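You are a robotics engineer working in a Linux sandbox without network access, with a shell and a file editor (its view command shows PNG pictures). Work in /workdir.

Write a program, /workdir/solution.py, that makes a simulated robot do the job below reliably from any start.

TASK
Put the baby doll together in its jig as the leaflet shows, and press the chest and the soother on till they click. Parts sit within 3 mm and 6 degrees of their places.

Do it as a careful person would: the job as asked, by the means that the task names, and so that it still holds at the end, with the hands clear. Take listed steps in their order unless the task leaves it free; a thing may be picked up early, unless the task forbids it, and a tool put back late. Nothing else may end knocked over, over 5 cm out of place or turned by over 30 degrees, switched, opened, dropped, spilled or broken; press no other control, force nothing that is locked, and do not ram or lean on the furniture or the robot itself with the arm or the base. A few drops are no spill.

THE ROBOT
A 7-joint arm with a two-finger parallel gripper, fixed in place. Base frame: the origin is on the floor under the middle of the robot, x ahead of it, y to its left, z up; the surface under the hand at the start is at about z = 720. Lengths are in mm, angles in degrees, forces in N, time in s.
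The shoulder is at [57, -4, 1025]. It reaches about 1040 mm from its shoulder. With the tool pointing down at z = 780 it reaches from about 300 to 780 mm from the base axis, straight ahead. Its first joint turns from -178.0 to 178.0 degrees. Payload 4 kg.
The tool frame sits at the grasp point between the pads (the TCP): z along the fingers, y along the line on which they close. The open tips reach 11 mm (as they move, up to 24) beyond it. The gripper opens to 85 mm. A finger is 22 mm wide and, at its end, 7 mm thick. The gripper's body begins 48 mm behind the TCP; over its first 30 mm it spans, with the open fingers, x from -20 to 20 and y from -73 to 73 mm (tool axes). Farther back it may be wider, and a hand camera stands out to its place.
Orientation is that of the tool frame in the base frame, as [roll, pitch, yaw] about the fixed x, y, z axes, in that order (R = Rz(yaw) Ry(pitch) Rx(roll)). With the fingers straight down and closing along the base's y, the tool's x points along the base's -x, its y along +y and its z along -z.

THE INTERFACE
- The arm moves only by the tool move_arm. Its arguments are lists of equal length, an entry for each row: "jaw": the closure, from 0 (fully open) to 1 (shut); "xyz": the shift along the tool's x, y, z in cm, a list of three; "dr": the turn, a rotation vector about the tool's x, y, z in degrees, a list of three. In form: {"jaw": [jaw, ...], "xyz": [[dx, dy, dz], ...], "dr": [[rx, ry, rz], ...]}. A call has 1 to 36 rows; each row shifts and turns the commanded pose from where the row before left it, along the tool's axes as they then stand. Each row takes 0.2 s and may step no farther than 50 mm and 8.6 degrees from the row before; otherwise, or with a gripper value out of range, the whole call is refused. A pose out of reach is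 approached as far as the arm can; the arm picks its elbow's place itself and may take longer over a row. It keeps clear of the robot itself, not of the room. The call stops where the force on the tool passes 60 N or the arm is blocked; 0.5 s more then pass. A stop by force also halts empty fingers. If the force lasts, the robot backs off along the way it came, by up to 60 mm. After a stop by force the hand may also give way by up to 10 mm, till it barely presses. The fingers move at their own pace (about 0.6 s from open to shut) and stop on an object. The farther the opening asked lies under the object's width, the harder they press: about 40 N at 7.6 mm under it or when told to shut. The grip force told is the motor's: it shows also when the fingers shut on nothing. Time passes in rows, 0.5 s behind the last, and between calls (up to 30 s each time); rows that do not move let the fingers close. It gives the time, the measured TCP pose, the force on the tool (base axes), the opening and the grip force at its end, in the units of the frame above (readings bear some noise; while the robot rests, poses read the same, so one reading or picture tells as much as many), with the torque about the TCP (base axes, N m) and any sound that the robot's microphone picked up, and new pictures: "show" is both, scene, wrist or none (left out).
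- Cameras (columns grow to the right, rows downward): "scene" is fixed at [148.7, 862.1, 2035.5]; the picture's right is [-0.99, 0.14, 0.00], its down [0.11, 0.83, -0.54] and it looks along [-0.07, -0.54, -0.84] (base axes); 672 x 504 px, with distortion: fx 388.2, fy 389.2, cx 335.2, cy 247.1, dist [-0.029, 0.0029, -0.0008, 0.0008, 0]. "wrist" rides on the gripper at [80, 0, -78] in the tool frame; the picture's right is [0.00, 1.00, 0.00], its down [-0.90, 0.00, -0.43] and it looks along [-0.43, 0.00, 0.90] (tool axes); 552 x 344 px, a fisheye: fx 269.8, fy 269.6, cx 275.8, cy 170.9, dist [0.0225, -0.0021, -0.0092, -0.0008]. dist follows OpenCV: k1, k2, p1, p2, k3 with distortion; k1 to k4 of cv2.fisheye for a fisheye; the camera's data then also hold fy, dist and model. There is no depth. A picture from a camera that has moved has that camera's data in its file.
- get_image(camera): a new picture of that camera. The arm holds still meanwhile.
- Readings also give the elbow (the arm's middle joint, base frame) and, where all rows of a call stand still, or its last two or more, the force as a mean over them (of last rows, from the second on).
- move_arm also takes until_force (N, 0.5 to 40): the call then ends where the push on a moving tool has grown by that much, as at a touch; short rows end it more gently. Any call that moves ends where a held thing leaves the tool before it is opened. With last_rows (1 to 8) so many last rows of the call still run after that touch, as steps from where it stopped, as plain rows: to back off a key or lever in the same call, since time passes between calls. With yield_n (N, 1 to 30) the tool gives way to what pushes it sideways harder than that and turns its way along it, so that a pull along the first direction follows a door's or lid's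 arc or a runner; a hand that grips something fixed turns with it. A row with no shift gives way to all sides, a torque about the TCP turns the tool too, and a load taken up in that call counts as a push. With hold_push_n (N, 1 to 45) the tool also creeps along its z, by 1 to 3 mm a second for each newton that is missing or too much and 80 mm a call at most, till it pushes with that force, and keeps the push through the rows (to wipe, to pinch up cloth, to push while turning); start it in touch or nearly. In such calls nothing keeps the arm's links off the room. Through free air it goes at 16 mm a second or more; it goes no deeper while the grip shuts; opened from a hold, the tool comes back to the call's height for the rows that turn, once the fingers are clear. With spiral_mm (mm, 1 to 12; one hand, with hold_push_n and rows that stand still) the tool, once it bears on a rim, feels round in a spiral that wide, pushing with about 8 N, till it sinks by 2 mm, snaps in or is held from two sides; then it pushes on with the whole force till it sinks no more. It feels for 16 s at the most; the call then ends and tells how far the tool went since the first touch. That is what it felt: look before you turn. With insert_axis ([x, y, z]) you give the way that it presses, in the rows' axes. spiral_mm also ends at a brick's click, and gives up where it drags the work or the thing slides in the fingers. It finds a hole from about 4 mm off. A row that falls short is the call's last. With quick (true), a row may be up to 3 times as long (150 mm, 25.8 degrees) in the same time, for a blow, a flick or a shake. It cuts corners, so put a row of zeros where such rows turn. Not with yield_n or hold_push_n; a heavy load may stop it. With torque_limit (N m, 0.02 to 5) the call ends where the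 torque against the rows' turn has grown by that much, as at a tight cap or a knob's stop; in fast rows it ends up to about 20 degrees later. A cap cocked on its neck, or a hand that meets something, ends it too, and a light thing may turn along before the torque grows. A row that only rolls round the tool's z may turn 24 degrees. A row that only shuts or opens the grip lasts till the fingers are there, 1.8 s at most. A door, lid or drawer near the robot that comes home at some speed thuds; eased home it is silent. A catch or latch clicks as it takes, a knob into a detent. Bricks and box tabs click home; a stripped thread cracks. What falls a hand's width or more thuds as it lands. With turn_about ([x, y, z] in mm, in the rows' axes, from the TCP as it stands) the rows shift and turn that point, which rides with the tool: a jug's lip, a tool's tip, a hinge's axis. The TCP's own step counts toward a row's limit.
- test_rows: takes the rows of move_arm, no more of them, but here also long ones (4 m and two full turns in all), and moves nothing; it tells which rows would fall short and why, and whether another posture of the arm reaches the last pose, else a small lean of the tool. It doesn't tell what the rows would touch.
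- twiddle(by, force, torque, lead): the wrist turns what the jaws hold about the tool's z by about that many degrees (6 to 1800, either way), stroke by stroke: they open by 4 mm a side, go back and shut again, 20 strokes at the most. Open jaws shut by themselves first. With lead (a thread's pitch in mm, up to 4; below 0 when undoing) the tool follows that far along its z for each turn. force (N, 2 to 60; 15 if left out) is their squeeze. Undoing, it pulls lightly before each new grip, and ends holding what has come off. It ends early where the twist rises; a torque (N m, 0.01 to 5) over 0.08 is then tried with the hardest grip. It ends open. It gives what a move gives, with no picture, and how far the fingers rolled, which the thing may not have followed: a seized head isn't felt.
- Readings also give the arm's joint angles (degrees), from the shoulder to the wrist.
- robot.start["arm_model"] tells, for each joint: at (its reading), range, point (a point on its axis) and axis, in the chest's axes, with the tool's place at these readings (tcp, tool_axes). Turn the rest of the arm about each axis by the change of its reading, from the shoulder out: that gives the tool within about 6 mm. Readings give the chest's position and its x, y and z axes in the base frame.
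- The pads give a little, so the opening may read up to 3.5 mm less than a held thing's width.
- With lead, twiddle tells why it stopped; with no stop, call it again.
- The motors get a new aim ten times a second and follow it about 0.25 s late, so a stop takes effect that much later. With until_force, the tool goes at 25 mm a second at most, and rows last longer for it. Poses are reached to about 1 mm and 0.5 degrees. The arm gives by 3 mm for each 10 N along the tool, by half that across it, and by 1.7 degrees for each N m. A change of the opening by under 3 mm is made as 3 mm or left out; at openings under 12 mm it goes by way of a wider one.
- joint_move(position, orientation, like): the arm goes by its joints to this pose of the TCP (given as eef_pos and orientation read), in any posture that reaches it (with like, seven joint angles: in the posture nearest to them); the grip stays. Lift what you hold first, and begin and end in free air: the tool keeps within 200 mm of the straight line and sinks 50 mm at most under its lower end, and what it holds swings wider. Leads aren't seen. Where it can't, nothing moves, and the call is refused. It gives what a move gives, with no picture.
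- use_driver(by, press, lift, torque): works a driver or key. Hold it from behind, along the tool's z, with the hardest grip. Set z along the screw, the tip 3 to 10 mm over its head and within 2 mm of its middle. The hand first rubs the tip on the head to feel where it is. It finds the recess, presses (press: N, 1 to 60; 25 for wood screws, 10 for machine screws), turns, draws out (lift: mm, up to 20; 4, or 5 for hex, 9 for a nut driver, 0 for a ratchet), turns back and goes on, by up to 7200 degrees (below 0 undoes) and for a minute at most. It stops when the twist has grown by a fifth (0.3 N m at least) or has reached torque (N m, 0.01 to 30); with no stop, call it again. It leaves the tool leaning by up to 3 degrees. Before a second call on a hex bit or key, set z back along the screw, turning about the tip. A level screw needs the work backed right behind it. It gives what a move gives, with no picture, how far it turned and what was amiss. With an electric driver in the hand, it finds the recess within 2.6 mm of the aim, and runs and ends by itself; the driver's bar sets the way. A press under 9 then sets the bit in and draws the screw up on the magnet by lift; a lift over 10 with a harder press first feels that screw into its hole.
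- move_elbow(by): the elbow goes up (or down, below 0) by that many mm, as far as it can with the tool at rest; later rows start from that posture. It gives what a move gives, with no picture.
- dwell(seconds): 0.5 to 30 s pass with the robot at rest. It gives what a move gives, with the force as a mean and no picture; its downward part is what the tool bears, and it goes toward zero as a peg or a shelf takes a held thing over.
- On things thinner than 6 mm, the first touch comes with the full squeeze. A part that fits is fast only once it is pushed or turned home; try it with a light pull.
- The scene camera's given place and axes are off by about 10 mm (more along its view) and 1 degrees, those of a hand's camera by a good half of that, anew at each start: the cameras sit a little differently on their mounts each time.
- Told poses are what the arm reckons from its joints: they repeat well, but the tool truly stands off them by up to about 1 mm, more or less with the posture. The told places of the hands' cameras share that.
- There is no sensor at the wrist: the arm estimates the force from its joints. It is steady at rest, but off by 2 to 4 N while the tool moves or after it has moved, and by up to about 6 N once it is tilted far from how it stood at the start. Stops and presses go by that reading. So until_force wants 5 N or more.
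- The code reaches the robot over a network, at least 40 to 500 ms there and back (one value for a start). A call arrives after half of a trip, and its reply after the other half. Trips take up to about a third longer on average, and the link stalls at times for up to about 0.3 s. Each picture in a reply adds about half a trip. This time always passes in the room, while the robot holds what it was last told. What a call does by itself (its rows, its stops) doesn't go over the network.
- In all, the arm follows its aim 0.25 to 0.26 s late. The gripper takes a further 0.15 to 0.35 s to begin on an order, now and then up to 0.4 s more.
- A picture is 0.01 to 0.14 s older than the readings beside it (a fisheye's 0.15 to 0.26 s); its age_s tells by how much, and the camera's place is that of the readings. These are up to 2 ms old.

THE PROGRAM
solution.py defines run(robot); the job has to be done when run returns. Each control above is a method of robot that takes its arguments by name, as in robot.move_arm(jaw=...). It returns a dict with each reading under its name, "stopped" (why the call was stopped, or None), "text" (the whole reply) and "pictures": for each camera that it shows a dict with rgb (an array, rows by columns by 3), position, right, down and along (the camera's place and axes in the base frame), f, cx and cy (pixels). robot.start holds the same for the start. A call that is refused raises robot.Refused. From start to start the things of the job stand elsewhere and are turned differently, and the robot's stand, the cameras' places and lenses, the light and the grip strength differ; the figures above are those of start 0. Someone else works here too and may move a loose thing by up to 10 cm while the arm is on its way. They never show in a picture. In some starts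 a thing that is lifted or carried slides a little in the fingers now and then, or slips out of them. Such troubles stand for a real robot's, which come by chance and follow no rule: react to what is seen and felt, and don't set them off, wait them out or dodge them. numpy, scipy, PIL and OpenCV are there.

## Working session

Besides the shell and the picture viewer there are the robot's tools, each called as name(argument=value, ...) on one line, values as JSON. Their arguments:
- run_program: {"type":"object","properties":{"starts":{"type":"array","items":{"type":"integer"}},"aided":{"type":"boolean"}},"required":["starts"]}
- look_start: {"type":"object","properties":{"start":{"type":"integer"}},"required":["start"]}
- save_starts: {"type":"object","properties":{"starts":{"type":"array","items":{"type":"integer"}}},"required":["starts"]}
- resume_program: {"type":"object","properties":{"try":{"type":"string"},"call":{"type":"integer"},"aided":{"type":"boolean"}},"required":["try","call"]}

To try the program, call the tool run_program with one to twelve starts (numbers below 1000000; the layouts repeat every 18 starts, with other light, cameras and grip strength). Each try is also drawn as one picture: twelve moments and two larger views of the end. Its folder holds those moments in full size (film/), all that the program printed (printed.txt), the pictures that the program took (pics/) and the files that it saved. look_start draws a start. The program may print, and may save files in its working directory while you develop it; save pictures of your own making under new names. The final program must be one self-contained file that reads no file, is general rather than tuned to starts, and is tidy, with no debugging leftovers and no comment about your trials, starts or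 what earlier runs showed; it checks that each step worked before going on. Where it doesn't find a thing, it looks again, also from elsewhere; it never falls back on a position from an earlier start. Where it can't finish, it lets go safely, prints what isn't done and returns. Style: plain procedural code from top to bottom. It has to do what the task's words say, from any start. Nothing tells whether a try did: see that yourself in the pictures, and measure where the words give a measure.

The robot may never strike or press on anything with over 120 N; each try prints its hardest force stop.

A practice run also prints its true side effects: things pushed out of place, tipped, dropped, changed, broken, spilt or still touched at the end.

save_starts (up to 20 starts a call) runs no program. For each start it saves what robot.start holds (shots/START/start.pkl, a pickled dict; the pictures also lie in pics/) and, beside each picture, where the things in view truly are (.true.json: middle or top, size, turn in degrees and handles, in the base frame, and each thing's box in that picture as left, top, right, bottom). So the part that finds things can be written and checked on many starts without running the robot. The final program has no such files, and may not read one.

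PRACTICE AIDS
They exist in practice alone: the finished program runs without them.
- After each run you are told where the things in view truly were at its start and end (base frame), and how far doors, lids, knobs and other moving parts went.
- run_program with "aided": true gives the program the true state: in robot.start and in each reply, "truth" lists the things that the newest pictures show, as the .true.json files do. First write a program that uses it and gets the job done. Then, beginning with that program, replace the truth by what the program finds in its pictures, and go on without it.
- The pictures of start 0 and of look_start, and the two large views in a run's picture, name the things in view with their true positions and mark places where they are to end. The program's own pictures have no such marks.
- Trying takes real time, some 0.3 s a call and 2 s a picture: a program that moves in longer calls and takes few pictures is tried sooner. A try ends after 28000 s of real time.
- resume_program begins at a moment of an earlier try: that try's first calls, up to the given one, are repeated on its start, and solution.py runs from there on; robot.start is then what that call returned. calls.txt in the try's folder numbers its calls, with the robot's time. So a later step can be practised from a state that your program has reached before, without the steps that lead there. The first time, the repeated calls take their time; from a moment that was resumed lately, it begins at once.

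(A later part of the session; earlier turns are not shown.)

```bash
cd /workdir && ls -la . src dev runs && wc -l src/*.py && cat src/1_shapes.py src/2_vision.py
```

```text
.:
total 3792
drwxr-xr-x  9 agent agent    4096 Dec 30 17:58 .
drwxr-xr-x 22 root  root     4096 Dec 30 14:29 ..
drwxr-xr-x  2 agent agent    4096 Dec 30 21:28 __pycache__
drwxr-xr-x  2 agent agent    4096 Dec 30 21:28 dev
drwxr-xr-x  2 agent agent    4096 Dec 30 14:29 pics
drwxr-xr-x 16 agent agent    4096 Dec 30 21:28 runs
drwxr-xr-x 20 agent agent    4096 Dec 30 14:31 shots
-rw-r--r--  1 agent agent   59871 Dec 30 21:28 solution.py
drwxr-xr-x  2 agent agent    4096 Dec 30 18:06 src
drwxr-xr-x  3 agent agent    4096 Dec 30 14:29 start0
-rw-r--r--  1 agent agent 2793588 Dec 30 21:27 v.png
-rw-r--r--  1 agent agent  981578 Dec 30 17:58 v1.png

dev:
total 224
drwxr-xr-x 2 agent agent  4096 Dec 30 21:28 .
drwxr-xr-x 9 agent agent  4096 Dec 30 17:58 ..
-rw-r--r-- 1 agent agent  1133 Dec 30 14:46 arm.pkl
-rw-r--r-- 1 agent agent   528 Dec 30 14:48 back.pkl
-rw-r--r-- 1 agent agent  3493 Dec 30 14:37 base.py
-rwxr-xr-x 1 agent agent   179 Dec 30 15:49 build.sh
-rw-r--r-- 1 agent agent  7479 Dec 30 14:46 cf.py
-rw-r--r-- 1 agent agent   679 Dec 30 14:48 chest.pkl
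-rw-r--r-- 1 agent agent   286 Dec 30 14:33 e1.py
-rw-r--r-- 1 agent agent   995 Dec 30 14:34 e2.py
-rw-r--r-- 1 agent agent  2115 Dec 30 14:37 e3.py
-rw-r--r-- 1 agent agent  1614 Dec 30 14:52 e4.py
-rw-r--r-- 1 agent agent  1556 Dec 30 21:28 e5.py
-rw-r--r-- 1 agent agent  1243 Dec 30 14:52 ff.py
-rw-r--r-- 1 agent agent  1896 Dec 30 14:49 fh.py
-rw-r--r-- 1 agent agent  1445 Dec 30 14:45 fj.py
-rw-r--r-- 1 agent agent  3706 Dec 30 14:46 fp.py
-rw-r--r-- 1 agent agent  3081 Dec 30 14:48 fq.py
-rw-r--r-- 1 agent agent  1645 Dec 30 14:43 geo.py
-rw-r--r-- 1 agent agent  1134 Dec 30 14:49 head.pkl
-rw-r--r-- 1 agent agent   861 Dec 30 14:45 jig0.pkl
-rw-r--r-- 1 agent agent  1065 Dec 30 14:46 jig1.pkl
-rw-r--r-- 1 agent agent  1583 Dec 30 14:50 kin.py
-rw-r--r-- 1 agent agent   982 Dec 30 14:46 leg.pkl
-rw-r--r-- 1 agent agent  1016 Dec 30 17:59 lg.py
-rw-r--r-- 1 agent agent  1324 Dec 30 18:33 ov.py
-rw-r--r-- 1 agent agent   985 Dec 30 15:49 rec.py
-rw-r--r-- 1 agent agent  1090 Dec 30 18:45 seed.py
-rw-r--r-- 1 agent agent 58315 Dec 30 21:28 sol.py
-rw-r--r-- 1 agent agent   864 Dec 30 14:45 t1.py
-rw-r--r-- 1 agent agent   409 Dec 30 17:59 t2.py
-rw-r--r-- 1 agent agent   369 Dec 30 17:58 t3.py
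-rw-r--r-- 1 agent agent   845 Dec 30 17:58 t4.py
-rw-r--r-- 1 agent agent   966 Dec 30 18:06 t5.py
-rw-r--r-- 1 agent agent   663 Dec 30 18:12 t6.py
-rw-r--r-- 1 agent agent   489 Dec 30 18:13 t7.py
-rw-r--r-- 1 agent agent   238 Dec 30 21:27 t8.py
-rw-r--r-- 1 agent agent   352 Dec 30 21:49 t9.py
-rwxr-xr-x 1 agent agent   202 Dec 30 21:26 tr.sh
-rw-r--r-- 1 agent agent  3447 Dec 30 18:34 trace.py
-rw-r--r-- 1 agent agent   445 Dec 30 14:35 view.py

runs:
total 64
drwxr-xr-x 16 agent agent 4096 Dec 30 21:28 .
drwxr-xr-x  9 agent agent 4096 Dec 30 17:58 ..
drwxr-xr-x  3 agent agent 4096 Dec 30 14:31 002_start1
drwxr-xr-x  4 agent agent 4096 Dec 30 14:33 003_start0
drwxr-xr-x  4 agent agent 4096 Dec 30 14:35 004_start0
drwxr-xr-x  4 agent agent 4096 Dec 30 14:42 005_start0
drwxr-xr-x  4 agent agent 4096 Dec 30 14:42 005_start15
drwxr-xr-x  4 agent agent 4096 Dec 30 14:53 006_start0
drwxr-xr-x  4 agent agent 4096 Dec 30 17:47 007_start0
drwxr-xr-x  4 agent agent 4096 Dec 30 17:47 007_start17
drwxr-xr-x  4 agent agent 4096 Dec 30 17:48 007_start9
drwxr-xr-x  4 agent agent 4096 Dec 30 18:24 008_start0
drwxr-xr-x  4 agent agent 4096 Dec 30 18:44 009_start18
drwxr-xr-x  4 agent agent 4096 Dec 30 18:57 010_start0
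drwxr-xr-x  4 agent agent 4096 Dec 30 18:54 010_start3
drwxr-xr-x  4 agent agent 4096 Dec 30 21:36 011_start3

src:
total 88
drwxr-xr-x 2 agent agent  4096 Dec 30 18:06 .
drwxr-xr-x 9 agent agent  4096 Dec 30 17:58 ..
-rw-r--r-- 1 agent agent 10080 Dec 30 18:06 1_shapes.py
-rw-r--r-- 1 agent agent 13483 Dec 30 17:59 2_vision.py
-rw-r--r-- 1 agent agent  9543 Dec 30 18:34 3_motion.py
-rw-r--r-- 1 agent agent  3740 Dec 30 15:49 4_space.py
-rw-r--r-- 1 agent agent  5397 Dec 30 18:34 5_looking.py
-rw-r--r-- 1 agent agent   682 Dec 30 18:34 6_finding.py
-rw-r--r-- 1 agent agent  8314 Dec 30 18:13 7_planning.py
-rw-r--r-- 1 agent agent  5488 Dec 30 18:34 8_handling.py
-rw-r--r-- 1 agent agent  1588 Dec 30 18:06 9_run.py
  256 src/1_shapes.py
  287 src/2_vision.py
  238 src/3_motion.py
   84 src/4_space.py
  111 src/5_looking.py
   18 src/6_finding.py
  150 src/7_planning.py
  133 src/8_handling.py
   42 src/9_run.py
 1319 total
"""Put the baby doll together in its jig, in the order of the leaflet.

The parts and the jig are described as sets of convex, coloured pieces. Their
outlines are fitted to the edges in the wrist camera's pictures, on the table,
in the fingers and in the doll. Lengths are in mm, angles in degrees.

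The jig's frame lies on the table under the middle pad: x runs to the doll's
feet, y to its left, z up. Each part's frame is parallel to it once in place.
"""
from functools import lru_cache
from itertools import product
from types import SimpleNamespace

import cv2
import numpy as np
from scipy.spatial import ConvexHull
from scipy.spatial.transform import Rotation

world = SimpleNamespace()


# ---------------------------------------------------------------- geometry

X_AXIS, Y_AXIS, Z_AXIS = np.eye(3)


def unit(v):
    v = np.asarray(v, float)
    return v / np.maximum(np.linalg.norm(v, axis=-1, keepdims=True), 1e-9)


def wrap(angle):
    return (angle + 180) % 360 - 180


def frame(position=(0, 0, 0), turn=(0, 0, 0)):
    """A 4 x 4 pose from a position and a rotation vector."""
    pose = np.eye(4)
    pose[:3, :3] = cv2.Rodrigues(np.radians(np.asarray(turn, float)))[0]
    pose[:3, 3] = position
    return pose


def inverse(pose):
    back = np.eye(4)
    back[:3, :3] = pose[:3, :3].T
    back[:3, 3] = -pose[:3, 3] @ pose[:3, :3]
    return back


def apply(pose, points):
    return np.asarray(points, float) @ pose[:3, :3].T + pose[:3, 3]


def turn_of(pose):
    return Rotation.from_matrix(pose[:3, :3]).as_rotvec(degrees=True)


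def shifted(pose, step):
    return frame(step) @ pose


def raised(pose, height):
    return shifted(pose, (0, 0, height))


def turned(pose, turn, pivot):
    return frame(pivot, turn) @ frame(-np.asarray(pivot)) @ pose


def turn_between(a, b):
    """The shortest turn that takes the direction a to the direction b."""
    axis = np.cross(a, b)
    return unit(axis) * np.degrees(np.arctan2(np.linalg.norm(axis), np.dot(a, b)))


def angle_between(a, b):
    return float(np.degrees(np.arccos(np.clip(np.dot(a, b), -1, 1))))


# ------------------------------------------------------------------ shapes

def box(x0, x1, y0, y1, z0, z1):
    return np.array(list(product((x0, x1), (y0, y1), (z0, z1))), float)


def ball(centre, radii, count=200):
    k = np.arange(count) + 0.5
    z, angle = 1 - 2 * k / count, k * np.pi * (3 - 5 ** 0.5)
    ring = np.sqrt(1 - z * z)
    return np.add(centre, np.c_[ring * np.cos(angle), ring * np.sin(angle), z] * radii)


def lathe(origin, axis, *profile):
    """Circles round an axis, each given as (distance along it, radius)."""
    axis = unit(axis)
    u = unit(np.cross(axis, (0.3, 0.5, 0.8)))
    angle = np.linspace(0, 2 * np.pi, 32, endpoint=False)
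    circle = np.outer(np.cos(angle), u) + np.outer(np.sin(angle), np.cross(axis, u))
    return np.vstack([origin + axis * along + circle * radius for along, radius in profile])


def corner(*profile):
    """A rounded corner of the doll's trunk, given as (height, radius) pairs."""
    angle = np.radians(np.linspace(0, 90, 7))
    return np.vstack([np.c_[27.8 + r * np.cos(angle), 18.8 + r * np.sin(angle), np.full(7, z)]
                      for z, r in profile])


def left_and_right(points):
    return [points, points * (1, -1, 1)]


def all_corners(points):
    return left_and_right(points) + left_and_right(points * (-1, 1, 1))


def piece(colour, *clouds):
    """The convex hull of point clouds, with the planes that bound it."""
    points = np.vstack(clouds)
    hull = ConvexHull(points)
    points = points[hull.vertices]
    planes = np.unique(hull.equations.round(4), axis=0)
    if len(planes) > 120:
        normals = np.vstack([ball((0, 0, 0), 1, 110), np.eye(3), -np.eye(3)])
        planes = np.c_[normals, -(points @ normals.T).max(0)]
    centre = (points.min(0) + points.max(0)) / 2
    return SimpleNamespace(colour=colour, points=points, planes=planes, centre=centre,
                           radius=np.linalg.norm(points - centre, axis=1).max())


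def pieces(colour, clouds):
    return [piece(colour, cloud) for cloud in clouds]


def peg(height, axis, colour):
    origin = np.array((0, 0, height))
    return [piece(colour, lathe(origin, axis, (0, 6.3), (2, 6.3))),
            piece(colour, lathe(origin, axis, (2, 4), (13, 4)))]


def jig_shape():
    return ([piece("wood", box(-111.3, 127.1, -85.2, 85.2, 0, 4.6)),
             piece("cream", box(-29.8, 29.8, -21.9, 21.9, 4.6, 11.9)),
             piece("cream", box(-91.7, -51.9, -15.9, 15.9, 4.6, 6.2))]
            + pieces("cream", left_and_right(box(-65.6, -8.2, 35.2, 77.6, 4.6, 18.5)))
            + pieces("cream", left_and_right(box(46.1, 121.5, 3.1, 41.8, 4.6, 15.5)))
            + pieces("fence", left_and_right(box(-1, 22, 30, 33, 4.6, 17)))
            + pieces("fence", [box(39, 42, -20, 20, 4.6, 17), box(-42, -39, -20, 20, 4.6, 17)])
            + pieces("clamp", [box(-132, -111, -12, 12, 0, 7), box(127, 148, -12, 12, 0, 7)]))


def back_shape():
    walls = [box(-27.8, 27.8, 25.5, 28.8, 4, 11.5), box(-17.3, 27.8, 25.5, 28.8, 11.5, 19.7),
             box(-28.5, -26.2, 25.5, 28.8, 11.5, 19.7), box(-37.8, -34.5, 4.5, 18.8, 11.5, 19.7),
             box(-8.5, 3, 22.2, 24.5, 3, 24), box(-33.1, -30.9, 9.2, 16.7, 3, 24)]
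    ends = [box(-37.8, -34.5, -18.8, 18.8, 4, 11.5), box(34.5, 37.8, -18.8, 18.8, 4, 11.5),
            box(34.5, 37.8, -9.5, 9.5, 11.5, 19.7), box(31.4, 33.6, -5, 5, 3, 24)]
    rings = [lathe(np.array((x, y, 0)), Z_AXIS, (10.3, r), (10.6, r))
             for x, y, r in ((-12.2, 0, 15.5), (15.2, 11.3, 10.5), (15.2, -11.3, 10.5))]
    return ([piece("green", *all_corners(corner((0.5, 6), (1.7, 8.8), (4.5, 10))))]
            + pieces("green", all_corners(corner((4, 10), (19, 10), (19.7, 9.4), (19.7, 6.7))))
            + pieces("green", [w for wall in walls for w in left_and_right(wall)] + ends)
            + pieces("ring", rings))


def chest_shape():
    lid = corner((0, 9.9), (11.6, 9.9), (13.4, 9.3), (14.8, 7.3), (15.6, 3.8))
    collar = lathe(np.zeros(3), Z_AXIS, (15.5, 1), (15.8, 1)) * (9.3, 10.2, 1) + (-26.2, 10, 0)
    buttons = [lathe(np.array((x, 0, 0)), Z_AXIS, (15.5, 2.8), (16.5, 2.8)) for x in (-9.1, 4.9, 18.8)]
    return [piece("green", *all_corners(lid))] + pieces("cream", left_and_right(collar) + buttons)


def right_leg_shape():
    hip, cuff = np.array((20.8, -0.1, 12)), np.array((39.9, -9, 10.5))
    knee = ball((49.2, -13, 10), 10.1)
    return peg(12, X_AXIS, "green") + [
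        piece("green", ball(hip, 12.2), lathe(cuff, cuff - hip, (0, 11.05))),
        piece("skin", knee, lathe(cuff, cuff - hip, (0, 10.8))),
        piece("skin", knee, ball((77.7, -8.8, 7.3), 7.1)),
        piece("cream", ball((77.2, -9, 7.7), 7.9), ball((80.3, -10.1, 23.4), 7.3))]


def right_arm_shape():
    return peg(9, -Y_AXIS, "green") + [
        piece("green", ball((0, -17.8, 9), 9.2), ball((0.9, -30.3, 8.7), 9.1)),
        piece("skin", ball((2, -39.4, 8), 8.2), ball((-31.4, -46, 5.6), 5.2)),
        piece("skin", ball((-32.4, -44.3, 7.3), (6.4, 7, 7.1)), ball((-29.9, -39, 8.6), 4.2),
              ball((-36, -40.4, 10.4), 2.8), ball((-36.3, -48.4, 10.7), 2.5))]


def head_shape():
    skull = np.vstack([ball((-44.2, 0, 26.7), (29.5, 26.4, 28.6), 700),
                       ball((-43.5, 0, 35.3), (25, 22.5, 20.7), 400),
                       ball((-29, 0, 33.5), (18.7, 20.8, 20.5), 400)])
    skull[:, 2] = np.maximum(skull[:, 2], 0)
    neck = lathe(np.array((0, 0, 21.3)), -X_AXIS, (8.5, 9.2), (18, 10.8))
    bumps = (left_and_right(ball((-29.3, 9.7, 42), 10.6))
             + left_and_right(ball((-37.5, 26.5, 25.7), (6.8, 2.5, 4.4), 100))
             + [ball((-35.7, 0, 55.3), 3.2, 60)])
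    lips = lathe(np.array((-25.5, 0, 0)), Z_AXIS, (54, 5), (54.9, 5), (55.5, 4.2))
    return peg(21.3, -X_AXIS, "skin") + pieces("skin", [skull, neck] + bumps) + [piece("lips", lips)]


def upright(colour, *profile):
    return piece(colour, lathe(np.zeros(3), Z_AXIS, *profile))


def mirrored(shape):
    return [piece(p.colour, p.points * (1, -1, 1)) for p in shape]


SHAPES = {
    "jig": jig_shape(),
    "back": back_shape(),
    "weight": [upright("steel", (25, 8), (26, 7)), upright("mirror", (0, 7), (1, 8), (25, 8))],
    "drum": [upright("red", (0, 12), (1, 12.9), (25, 12.9), (26, 12))],
    "right leg": right_leg_shape(),
    "left leg": mirrored(right_leg_shape()),
    "right arm": right_arm_shape(),
    "left arm": mirrored(right_arm_shape()),
    "head": head_shape(),
    "chest": chest_shape(),
    "soother": [upright("pink", (0.2, 2.1), (4, 2.2)), upright("pink", (3.9, 5), (5.1, 6.9), (6.5, 7)),
                upright("pink", (6, 6), (15, 5.8), (16, 5))],
}
POINTS = {kind: np.vstack([p.points for p in shape]) for kind, shape in SHAPES.items()}
MIDDLE = {kind: (points.min(0) + points.max(0)) / 2 for kind, points in POINTS.items()}
RADIUS = {kind: np.linalg.norm(points - MIDDLE[kind], axis=1).max() for kind, points in POINTS.items()}
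ROUND = ("weight", "drum", "soother")


def body(kind, pose):
    return SimpleNamespace(kind=kind, shape=SHAPES[kind], pose=pose, level=True, placed=False, views=[])


def middle(thing):
    return apply(thing.pose, MIDDLE[thing.kind])


def tip_reach(width):
    """How far the finger tips reach beyond the TCP at an opening."""
    return np.sqrt(57.5 ** 2 - (width / 2 - 5.5) ** 2) - 33.3


@lru_cache(maxsize=None)
def hand_shape(width):
    """The gripper and its camera in the tool's frame."""
    y, z = width / 2, tip_reach(width)
    finger = [box(-11, 11, y, y + 7.5, z - 37.5, z),
              np.vstack([box(-8.5, 8.5, y + 6, y + 13, z - 8, z - 7),
                         box(-13.5, 13.5, y + 6, y + 26, z - 39, z - 38)]),
              np.vstack([box(-19.5, 19.5, y + 2, y + 38, z - 46, z - 38), box(-19.5, 19.5, 8, 73, -79, -62)])]
    housing = [box(-20, 20, -42, 42, -79, -48), lathe(np.zeros(3), -Z_AXIS, (78, 42), (260, 48)),
               box(40, 103, -25, 25, -120, -84)]
    return pieces("hand", [c for cloud in finger for c in left_and_right(cloud)] + housing)


# ---------------------------------------------------------------- pictures

# Hues as log(red / green), log(blue / green) and their spread, with the table's blue as reference.
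HUES = {"table": (-0.235, 0.235, 0.09), "green": (-0.36, -0.05, 0.14), "skin": (0.18, -0.11, 0.11),
        "wood": (0.26, -0.27, 0.12), "cream": (0.0, -0.01, 0.08), "steel": (0.0, 0.0, 0.13),
        "red": (0.85, -0.1, 0.3), "pink": (0.42, 0.16, 0.18), "lips": (0.48, 0.0, 0.17)}
PALETTE = ("table", "wood", "fence", "cream", "clamp", "green", "ring", "skin", "lips", "red", "pink",
           "steel", "mirror", "hand")
UNFITTED = ("fence", "clamp", "hand")


def hue_of(rgb):
    log = np.log(np.maximum(rgb, 0) + 6)
    return log[..., 0] - log[..., 1], log[..., 2] - log[..., 1]


def likeness(hue, colour):
    a, b, spread = HUES[colour]
    return 1 / (1 + (((hue[0] - a) ** 2 + (hue[1] - b) ** 2) / (1.5 * spread ** 2)) ** 2)


def white_balance(rgb):
    """Gains for the channels that give the table, the bluest large surface, its reference hue."""
    hues = np.stack(hue_of(cv2.blur(rgb, (4, 4))[::4, ::4].astype(float)), -1).reshape(-1, 2)
    blueness = hues[:, 1] - hues[:, 0]
    centre = np.median(hues[blueness > np.percentile(blueness, 75)], axis=0)
    for _ in range(4):
        centre = np.median(hues[np.argsort(np.linalg.norm(hues - centre, axis=1))[:len(hues) // 4]], axis=0)
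    red, blue = np.exp(HUES["table"][:2] - centre)
    return np.float32((red, 1, blue))


def tool_of(reply):
    pose = frame(reply["eef_pos"])
    pose[:3, :3] = Rotation.from_euler("xyz", reply["orientation"], degrees=True).as_matrix()
    return pose


def keep_picture(reply):
    picture = SimpleNamespace(image=reply["pictures"]["wrist"]["rgb"] * world.gains,
                              tool=tool_of(reply), width=reply["width"], mapped=False)
    world.pictures = world.pictures[-59:] + [picture]
    return picture


def told_mount(reply):
    """The wrist camera's pose on the tool, as the robot tells it."""
    data = reply["pictures"]["wrist"]
    camera = frame(data["position"])
    camera[:3, :3] = Rotation.from_matrix(np.c_[data["right"], data["down"], data["along"]]).as_matrix()
    return inverse(tool_of(reply)) @ camera


def camera_of(picture):
    return picture.tool @ world.mount


def hand_in(picture):
    return SimpleNamespace(kind="hand", shape=hand_shape(round(picture.width))[:-2], pose=picture.tool)


def pixels(rays):
    """Where rays, given in the camera's axes, fall in the fisheye picture."""
    lens = world.lens
    side = np.hypot(rays[..., 0], rays[..., 1]) + 1e-9
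    angle = np.arctan2(side, rays[..., 2])
    scale = angle * np.polyval([*lens["dist"][::-1], 1], np.minimum(angle, 1.3) ** 2) / side
    return np.stack([lens["f"] * rays[..., 0] * scale + lens["cx"],
                     lens["fy"] * rays[..., 1] * scale + lens["cy"]], -1).astype(np.float32)


def ray_of(picture, pixel):
    lens = world.lens
    flat = (np.asarray(pixel) - (lens["cx"], lens["cy"])) / (lens["f"], lens["fy"])
    angle = bent = np.linalg.norm(flat)
    for _ in range(8):
        angle = bent / np.polyval([*lens["dist"][::-1], 1], angle ** 2)
    return camera_of(picture)[:3, :3] @ np.r_[unit(flat) * np.sin(angle), np.cos(angle)]


def project(picture, points):
    return pixels(apply(inverse(camera_of(picture)), points))


def in_view(uv, border=6):
    height, width = world.lens["rgb"].shape[:2]
    u, v = uv[..., 0], uv[..., 1]
    return ((u > border) & (u < width - border) & (v > border) & (v < height - border)
            & (np.hypot(u - width / 2, v - height / 2) < 0.52 * width - border))


def sample(image, uv, method=cv2.INTER_LINEAR):
    """Read an image at pixel positions that are laid out in any array."""
    flat = uv.reshape(-1, 2)
    table = np.resize(flat, (len(flat) // 1000 + 1, 1000, 2))
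    values = cv2.remap(image, table, None, method)
    return values.reshape(-1, *image.shape[2:])[:len(flat)].reshape(*uv.shape[:-1], *image.shape[2:])


# ----------------------------------------------------- fitting of outlines

def depths(part, eye, rays):
    """How far rays from the eye go until they enter a piece; infinite where they miss it."""
    result = np.full(len(rays), np.inf)
    offset = part.centre - eye
    near = offset @ offset - (rays @ offset) ** 2 < part.radius ** 2
    if near.any():
        slope = rays[near] @ part.planes[:, :3].T
        t = -(part.planes[:, :3] @ eye + part.planes[:, 3]) / np.where(slope == 0, 1e-9, slope)
        enter, leave = np.where(slope < 0, t, -np.inf).max(1), np.where(slope >= 0, t, np.inf).min(1)
        result[near] = np.where((enter < leave) & (enter > 0), enter, np.inf)
    return result


def rim(part, eye, spacing):
    """Points on a piece's outline as seen from the eye, with their outward normals."""
    offsets = part.points - eye
    ahead = unit(part.centre - eye)
    u = unit(np.cross(ahead, (0.3, 0.5, 0.8)))
    flat = np.c_[offsets @ u, offsets @ np.cross(ahead, u)] / np.maximum(offsets @ ahead, 1)[:, None]
    first = cv2.convexHull(flat.astype(np.float32), returnPoints=False)[:, 0]
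    second = np.roll(first, -1)
    ends = np.r_[0, np.cumsum(np.linalg.norm(flat[second] - flat[first], axis=1))] * world.lens["f"]
    along = np.arange(spacing / 2, min(ends[-1], 4000), spacing)
    k = np.searchsorted(ends, along) - 1
    a, b = offsets[first[k]], offsets[second[k]]
    share = ((along - ends[k]) / (ends[k + 1] - ends[k]))[:, None]
    normals = unit(np.cross(a, b))
    return eye + a + (b - a) * share, -normals * np.sign(normals @ ahead)[:, None]


def outline(thing, picture, others, spacing):
    """The visible outline of a body: points, normals and the colour inside."""
    camera = camera_of(picture)
    eye = camera[:3, 3]
    own_eye = apply(inverse(thing.pose), eye)
    seen = [p for p in thing.shape if p.colour not in UNFITTED]
    rims = [rim(p, own_eye, spacing) for p in seen]
    owner = np.concatenate([np.full(len(r[0]), id(p)) for p, r in zip(seen, rims)])
    colours = np.concatenate([np.full(len(r[0]), p.colour, "U8") for p, r in zip(seen, rims)])
    points = apply(thing.pose, np.vstack([r[0] for r in rims]))
    normals = np.vstack([r[1] for r in rims]) @ thing.pose[:3, :3].T
    distance = np.linalg.norm(points - eye, axis=1)
    rays = (points - eye) / distance[:, None]
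    keep = in_view(pixels(rays @ camera[:3, :3]))
    for other in [thing, hand_in(picture)] + [o for o in others if o is not thing]:
        local_eye = apply(inverse(other.pose), eye)
        for margin in (0.3, 2.5) if other is thing else (-1, 2.5):
            k = np.flatnonzero(keep)
            local = (rays[k] + normals[k] * margin / world.lens["f"]) @ other.pose[:3, :3]
            for part in other.shape:
                depth = depths(part, local_eye, local)
                hit = np.flatnonzero(np.isfinite(depth))
                j = k[hit]
                hidden = (depth[hit] < distance[j] - 0.3) | (colours[j] == part.colour)
                keep[j[hidden & ((owner[j] != id(part)) | (other is not thing))]] = False
    return points[keep], normals[keep], colours[keep]


def profiles(picture, points, normals, steps):
    """The picture's colours across an outline, at steps given in pixels."""
    camera = camera_of(picture)
    rays = unit(points - camera[:3, 3])[:, None] + normals[:, None] * steps[:, None] / world.lens["f"]
    return sample(picture.image, pixels(rays @ camera[:3, :3]), cv2.INTER_CUBIC)


def boundary(profile, colours, inner, outer):
    """How much the colours at inner and outer steps look like a piece's boundary, from 0 to 1."""
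    result = np.zeros(profile[:, inner, 0].shape)
    for colour in set(colours):
        rows = profile[colours == colour]
        if colour == "mirror":
            value = 0.5
        elif colour == "ring":
            value = np.clip(4 * (rows[:, inner, 1] / (rows[:, outer, 1] + 5) - 1), 0, 1)
        else:
            like = likeness(hue_of(rows), colour)
            value = like[:, inner] * (1 - (0.6 if colour == "steel" else 0.9) * like[:, outer])
        result[colours == colour] = value
    return result


def find_edges(picture, points, normals, colours, span):
    """For each outline point, how many pixels further out the picture has its edge (NaN: nowhere)."""
    if not len(points):
        return np.zeros(0)
    steps = np.arange(-span - 3, span + 3.1, 0.5)
    profile = profiles(picture, points, normals, steps)
    change = profile[:, 2:] - profile[:, :-2]
    grey = change.mean(-1, keepdims=True)
    slope = cv2.blur(np.sqrt(grey[..., 0] ** 2 + 4 * ((change - grey) ** 2).mean(-1)), (3, 1))
    before, peak, after = slope[:, 3:-5], slope[:, 4:-4], slope[:, 5:-3]
    gate = boundary(profile, colours, slice(2, -8), slice(9, -1))
    gate[(peak < before) | (peak <= after) | (peak < 4) | (gate < 0.2)] = 0
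    steps = steps[5:-5]
    best = np.arange(len(points)), (np.minimum(peak, 25) * gate / (1 + (steps / span) ** 2)).argmax(1)
    bend = np.minimum(before[best] - 2 * peak[best] + after[best], -1e-6)
    return np.where(gate[best] > 0, steps[best[1]] + 0.25 * (before[best] - after[best]) / bend, np.nan)


def robust_step(rates, gaps, span, stiffness, drift):
    """The change of parameters that closes the gaps, against a spring that is stretched by drift."""
    found = np.isfinite(gaps)
    rates, gaps = rates[found], gaps[found]
    step = np.zeros(len(drift))
    for scale in (span, span / 2, span / 4, span / 5, span / 5):
        weighted = rates.T / (1 + ((gaps - rates @ step) / scale) ** 2)
        step = np.linalg.solve(weighted @ rates + stiffness, weighted @ gaps - stiffness @ drift)
    return step


def edge_rates(points, normals, eye, pivot):
    """Pixels by which outline points move per mm of shift and per degree of turn about the pivot."""
    scale = world.lens["f"] / np.linalg.norm(points - eye, axis=1)[:, None]
    return np.c_[normals, np.radians(np.cross(points - pivot, normals))] * scale


def fit(thing, pictures, slack, others=(), spans=(7, 4, 2.5, 2), axes=np.eye(3), spacing=2.0):
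    """Move a body onto its edges in the pictures; gives the share of its outline that matches.

    slack tells how far it is likely to be off: three shifts and three turns along the given axes.
    """
    basis = np.kron(np.eye(2), axes)
    stiffness = basis @ np.diag(1 / np.square(slack)) @ basis.T
    drift = np.zeros(6)
    for span in spans:
        pivot, rates, gaps = middle(thing), [], []
        for picture in pictures:
            points, normals, colours = outline(thing, picture, others, spacing)
            gaps.append(find_edges(picture, points, normals, colours, span))
            rates.append(edge_rates(points, normals, camera_of(picture)[:3, 3], pivot))
        rates, gaps = np.vstack(rates), np.concatenate(gaps)
        step = robust_step(rates, gaps, span, stiffness, drift)
        thing.pose = shifted(turned(thing.pose, step[3:], pivot), step[:3])
        drift += step
    return np.sum(abs(gaps - rates @ step) < 1.0) / max(len(gaps), 12)


def calibrate(pictures, spans):
    """Fit the jig's pose and the camera's true seat on the tool together."""
    stiffness = np.diag(1 / np.square([50, 50, 1, 0.002, 0.002, 20, 6, 6, 6, 1, 1, 1]))
    drift = np.zeros(12)
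    for span in spans:
        pivot, rates, gaps = middle(world.jig), [], []
        for picture in pictures:
            points, normals, colours = outline(world.jig, picture, world.parts, 4.0)
            eye = camera_of(picture)[:3, 3]
            to_tool = np.kron(np.eye(2), picture.tool[:3, :3])
            gaps.append(find_edges(picture, points, normals, colours, span))
            rates.append(np.c_[edge_rates(points, normals, eye, pivot),
                               -edge_rates(points, normals, eye, eye) @ to_tool])
        rates, gaps = np.vstack(rates), np.concatenate(gaps)
        step = robust_step(rates, gaps, span, stiffness, drift)
        world.jig.pose = shifted(turned(world.jig.pose, step[3:6], pivot), step[:3])
        world.mount = shifted(turned(world.mount, step[9:], world.mount[:3, 3]), step[6:9])
        drift += step
    return np.sum(abs(gaps - rates @ step) < 1.0) / max(len(gaps), 100)


def stencil(picture, things, margin=0):
    """For each pixel the colour's index in PALETTE of the body that it shows; 0 where there is none."""
    camera = camera_of(picture)
    drawn = []
    for thing in things:
        eye = apply(inverse(thing.pose), camera[:3, 3])
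        for part in thing.shape:
            points = apply(thing.pose, rim(part, eye, 4.0)[0])
            if len(points) > 2:
                drawn.append((points[:, 2].max(), PALETTE.index(part.colour), project(picture, points)))
    mask = np.zeros(picture.image.shape[:2], np.uint8)
    for _, index, uv in sorted(drawn, key=lambda d: d[0]):
        cv2.fillPoly(mask, [np.round(uv * 8).astype(np.int32)], index, shift=3)
    return cv2.dilate(mask, np.ones((2 * margin + 1,) * 2, np.uint8))


def hidden_by_hand(picture):
    return stencil(picture, [hand_in(picture)], 4) > 0


def shares(picture):
    """For each colour, how likely each pixel is to show it."""
    hue = hue_of(cv2.GaussianBlur(picture.image, (0, 0), 0.7))
    likes = {colour: likeness(hue, colour) for colour in ("table", "green", "skin", "wood", "cream", "red", "pink")}
    total = sum(like ** 2 for like in likes.values()) + 0.03
    return {colour: np.float32(like ** 2 / total) for colour, like in likes.items()}
```

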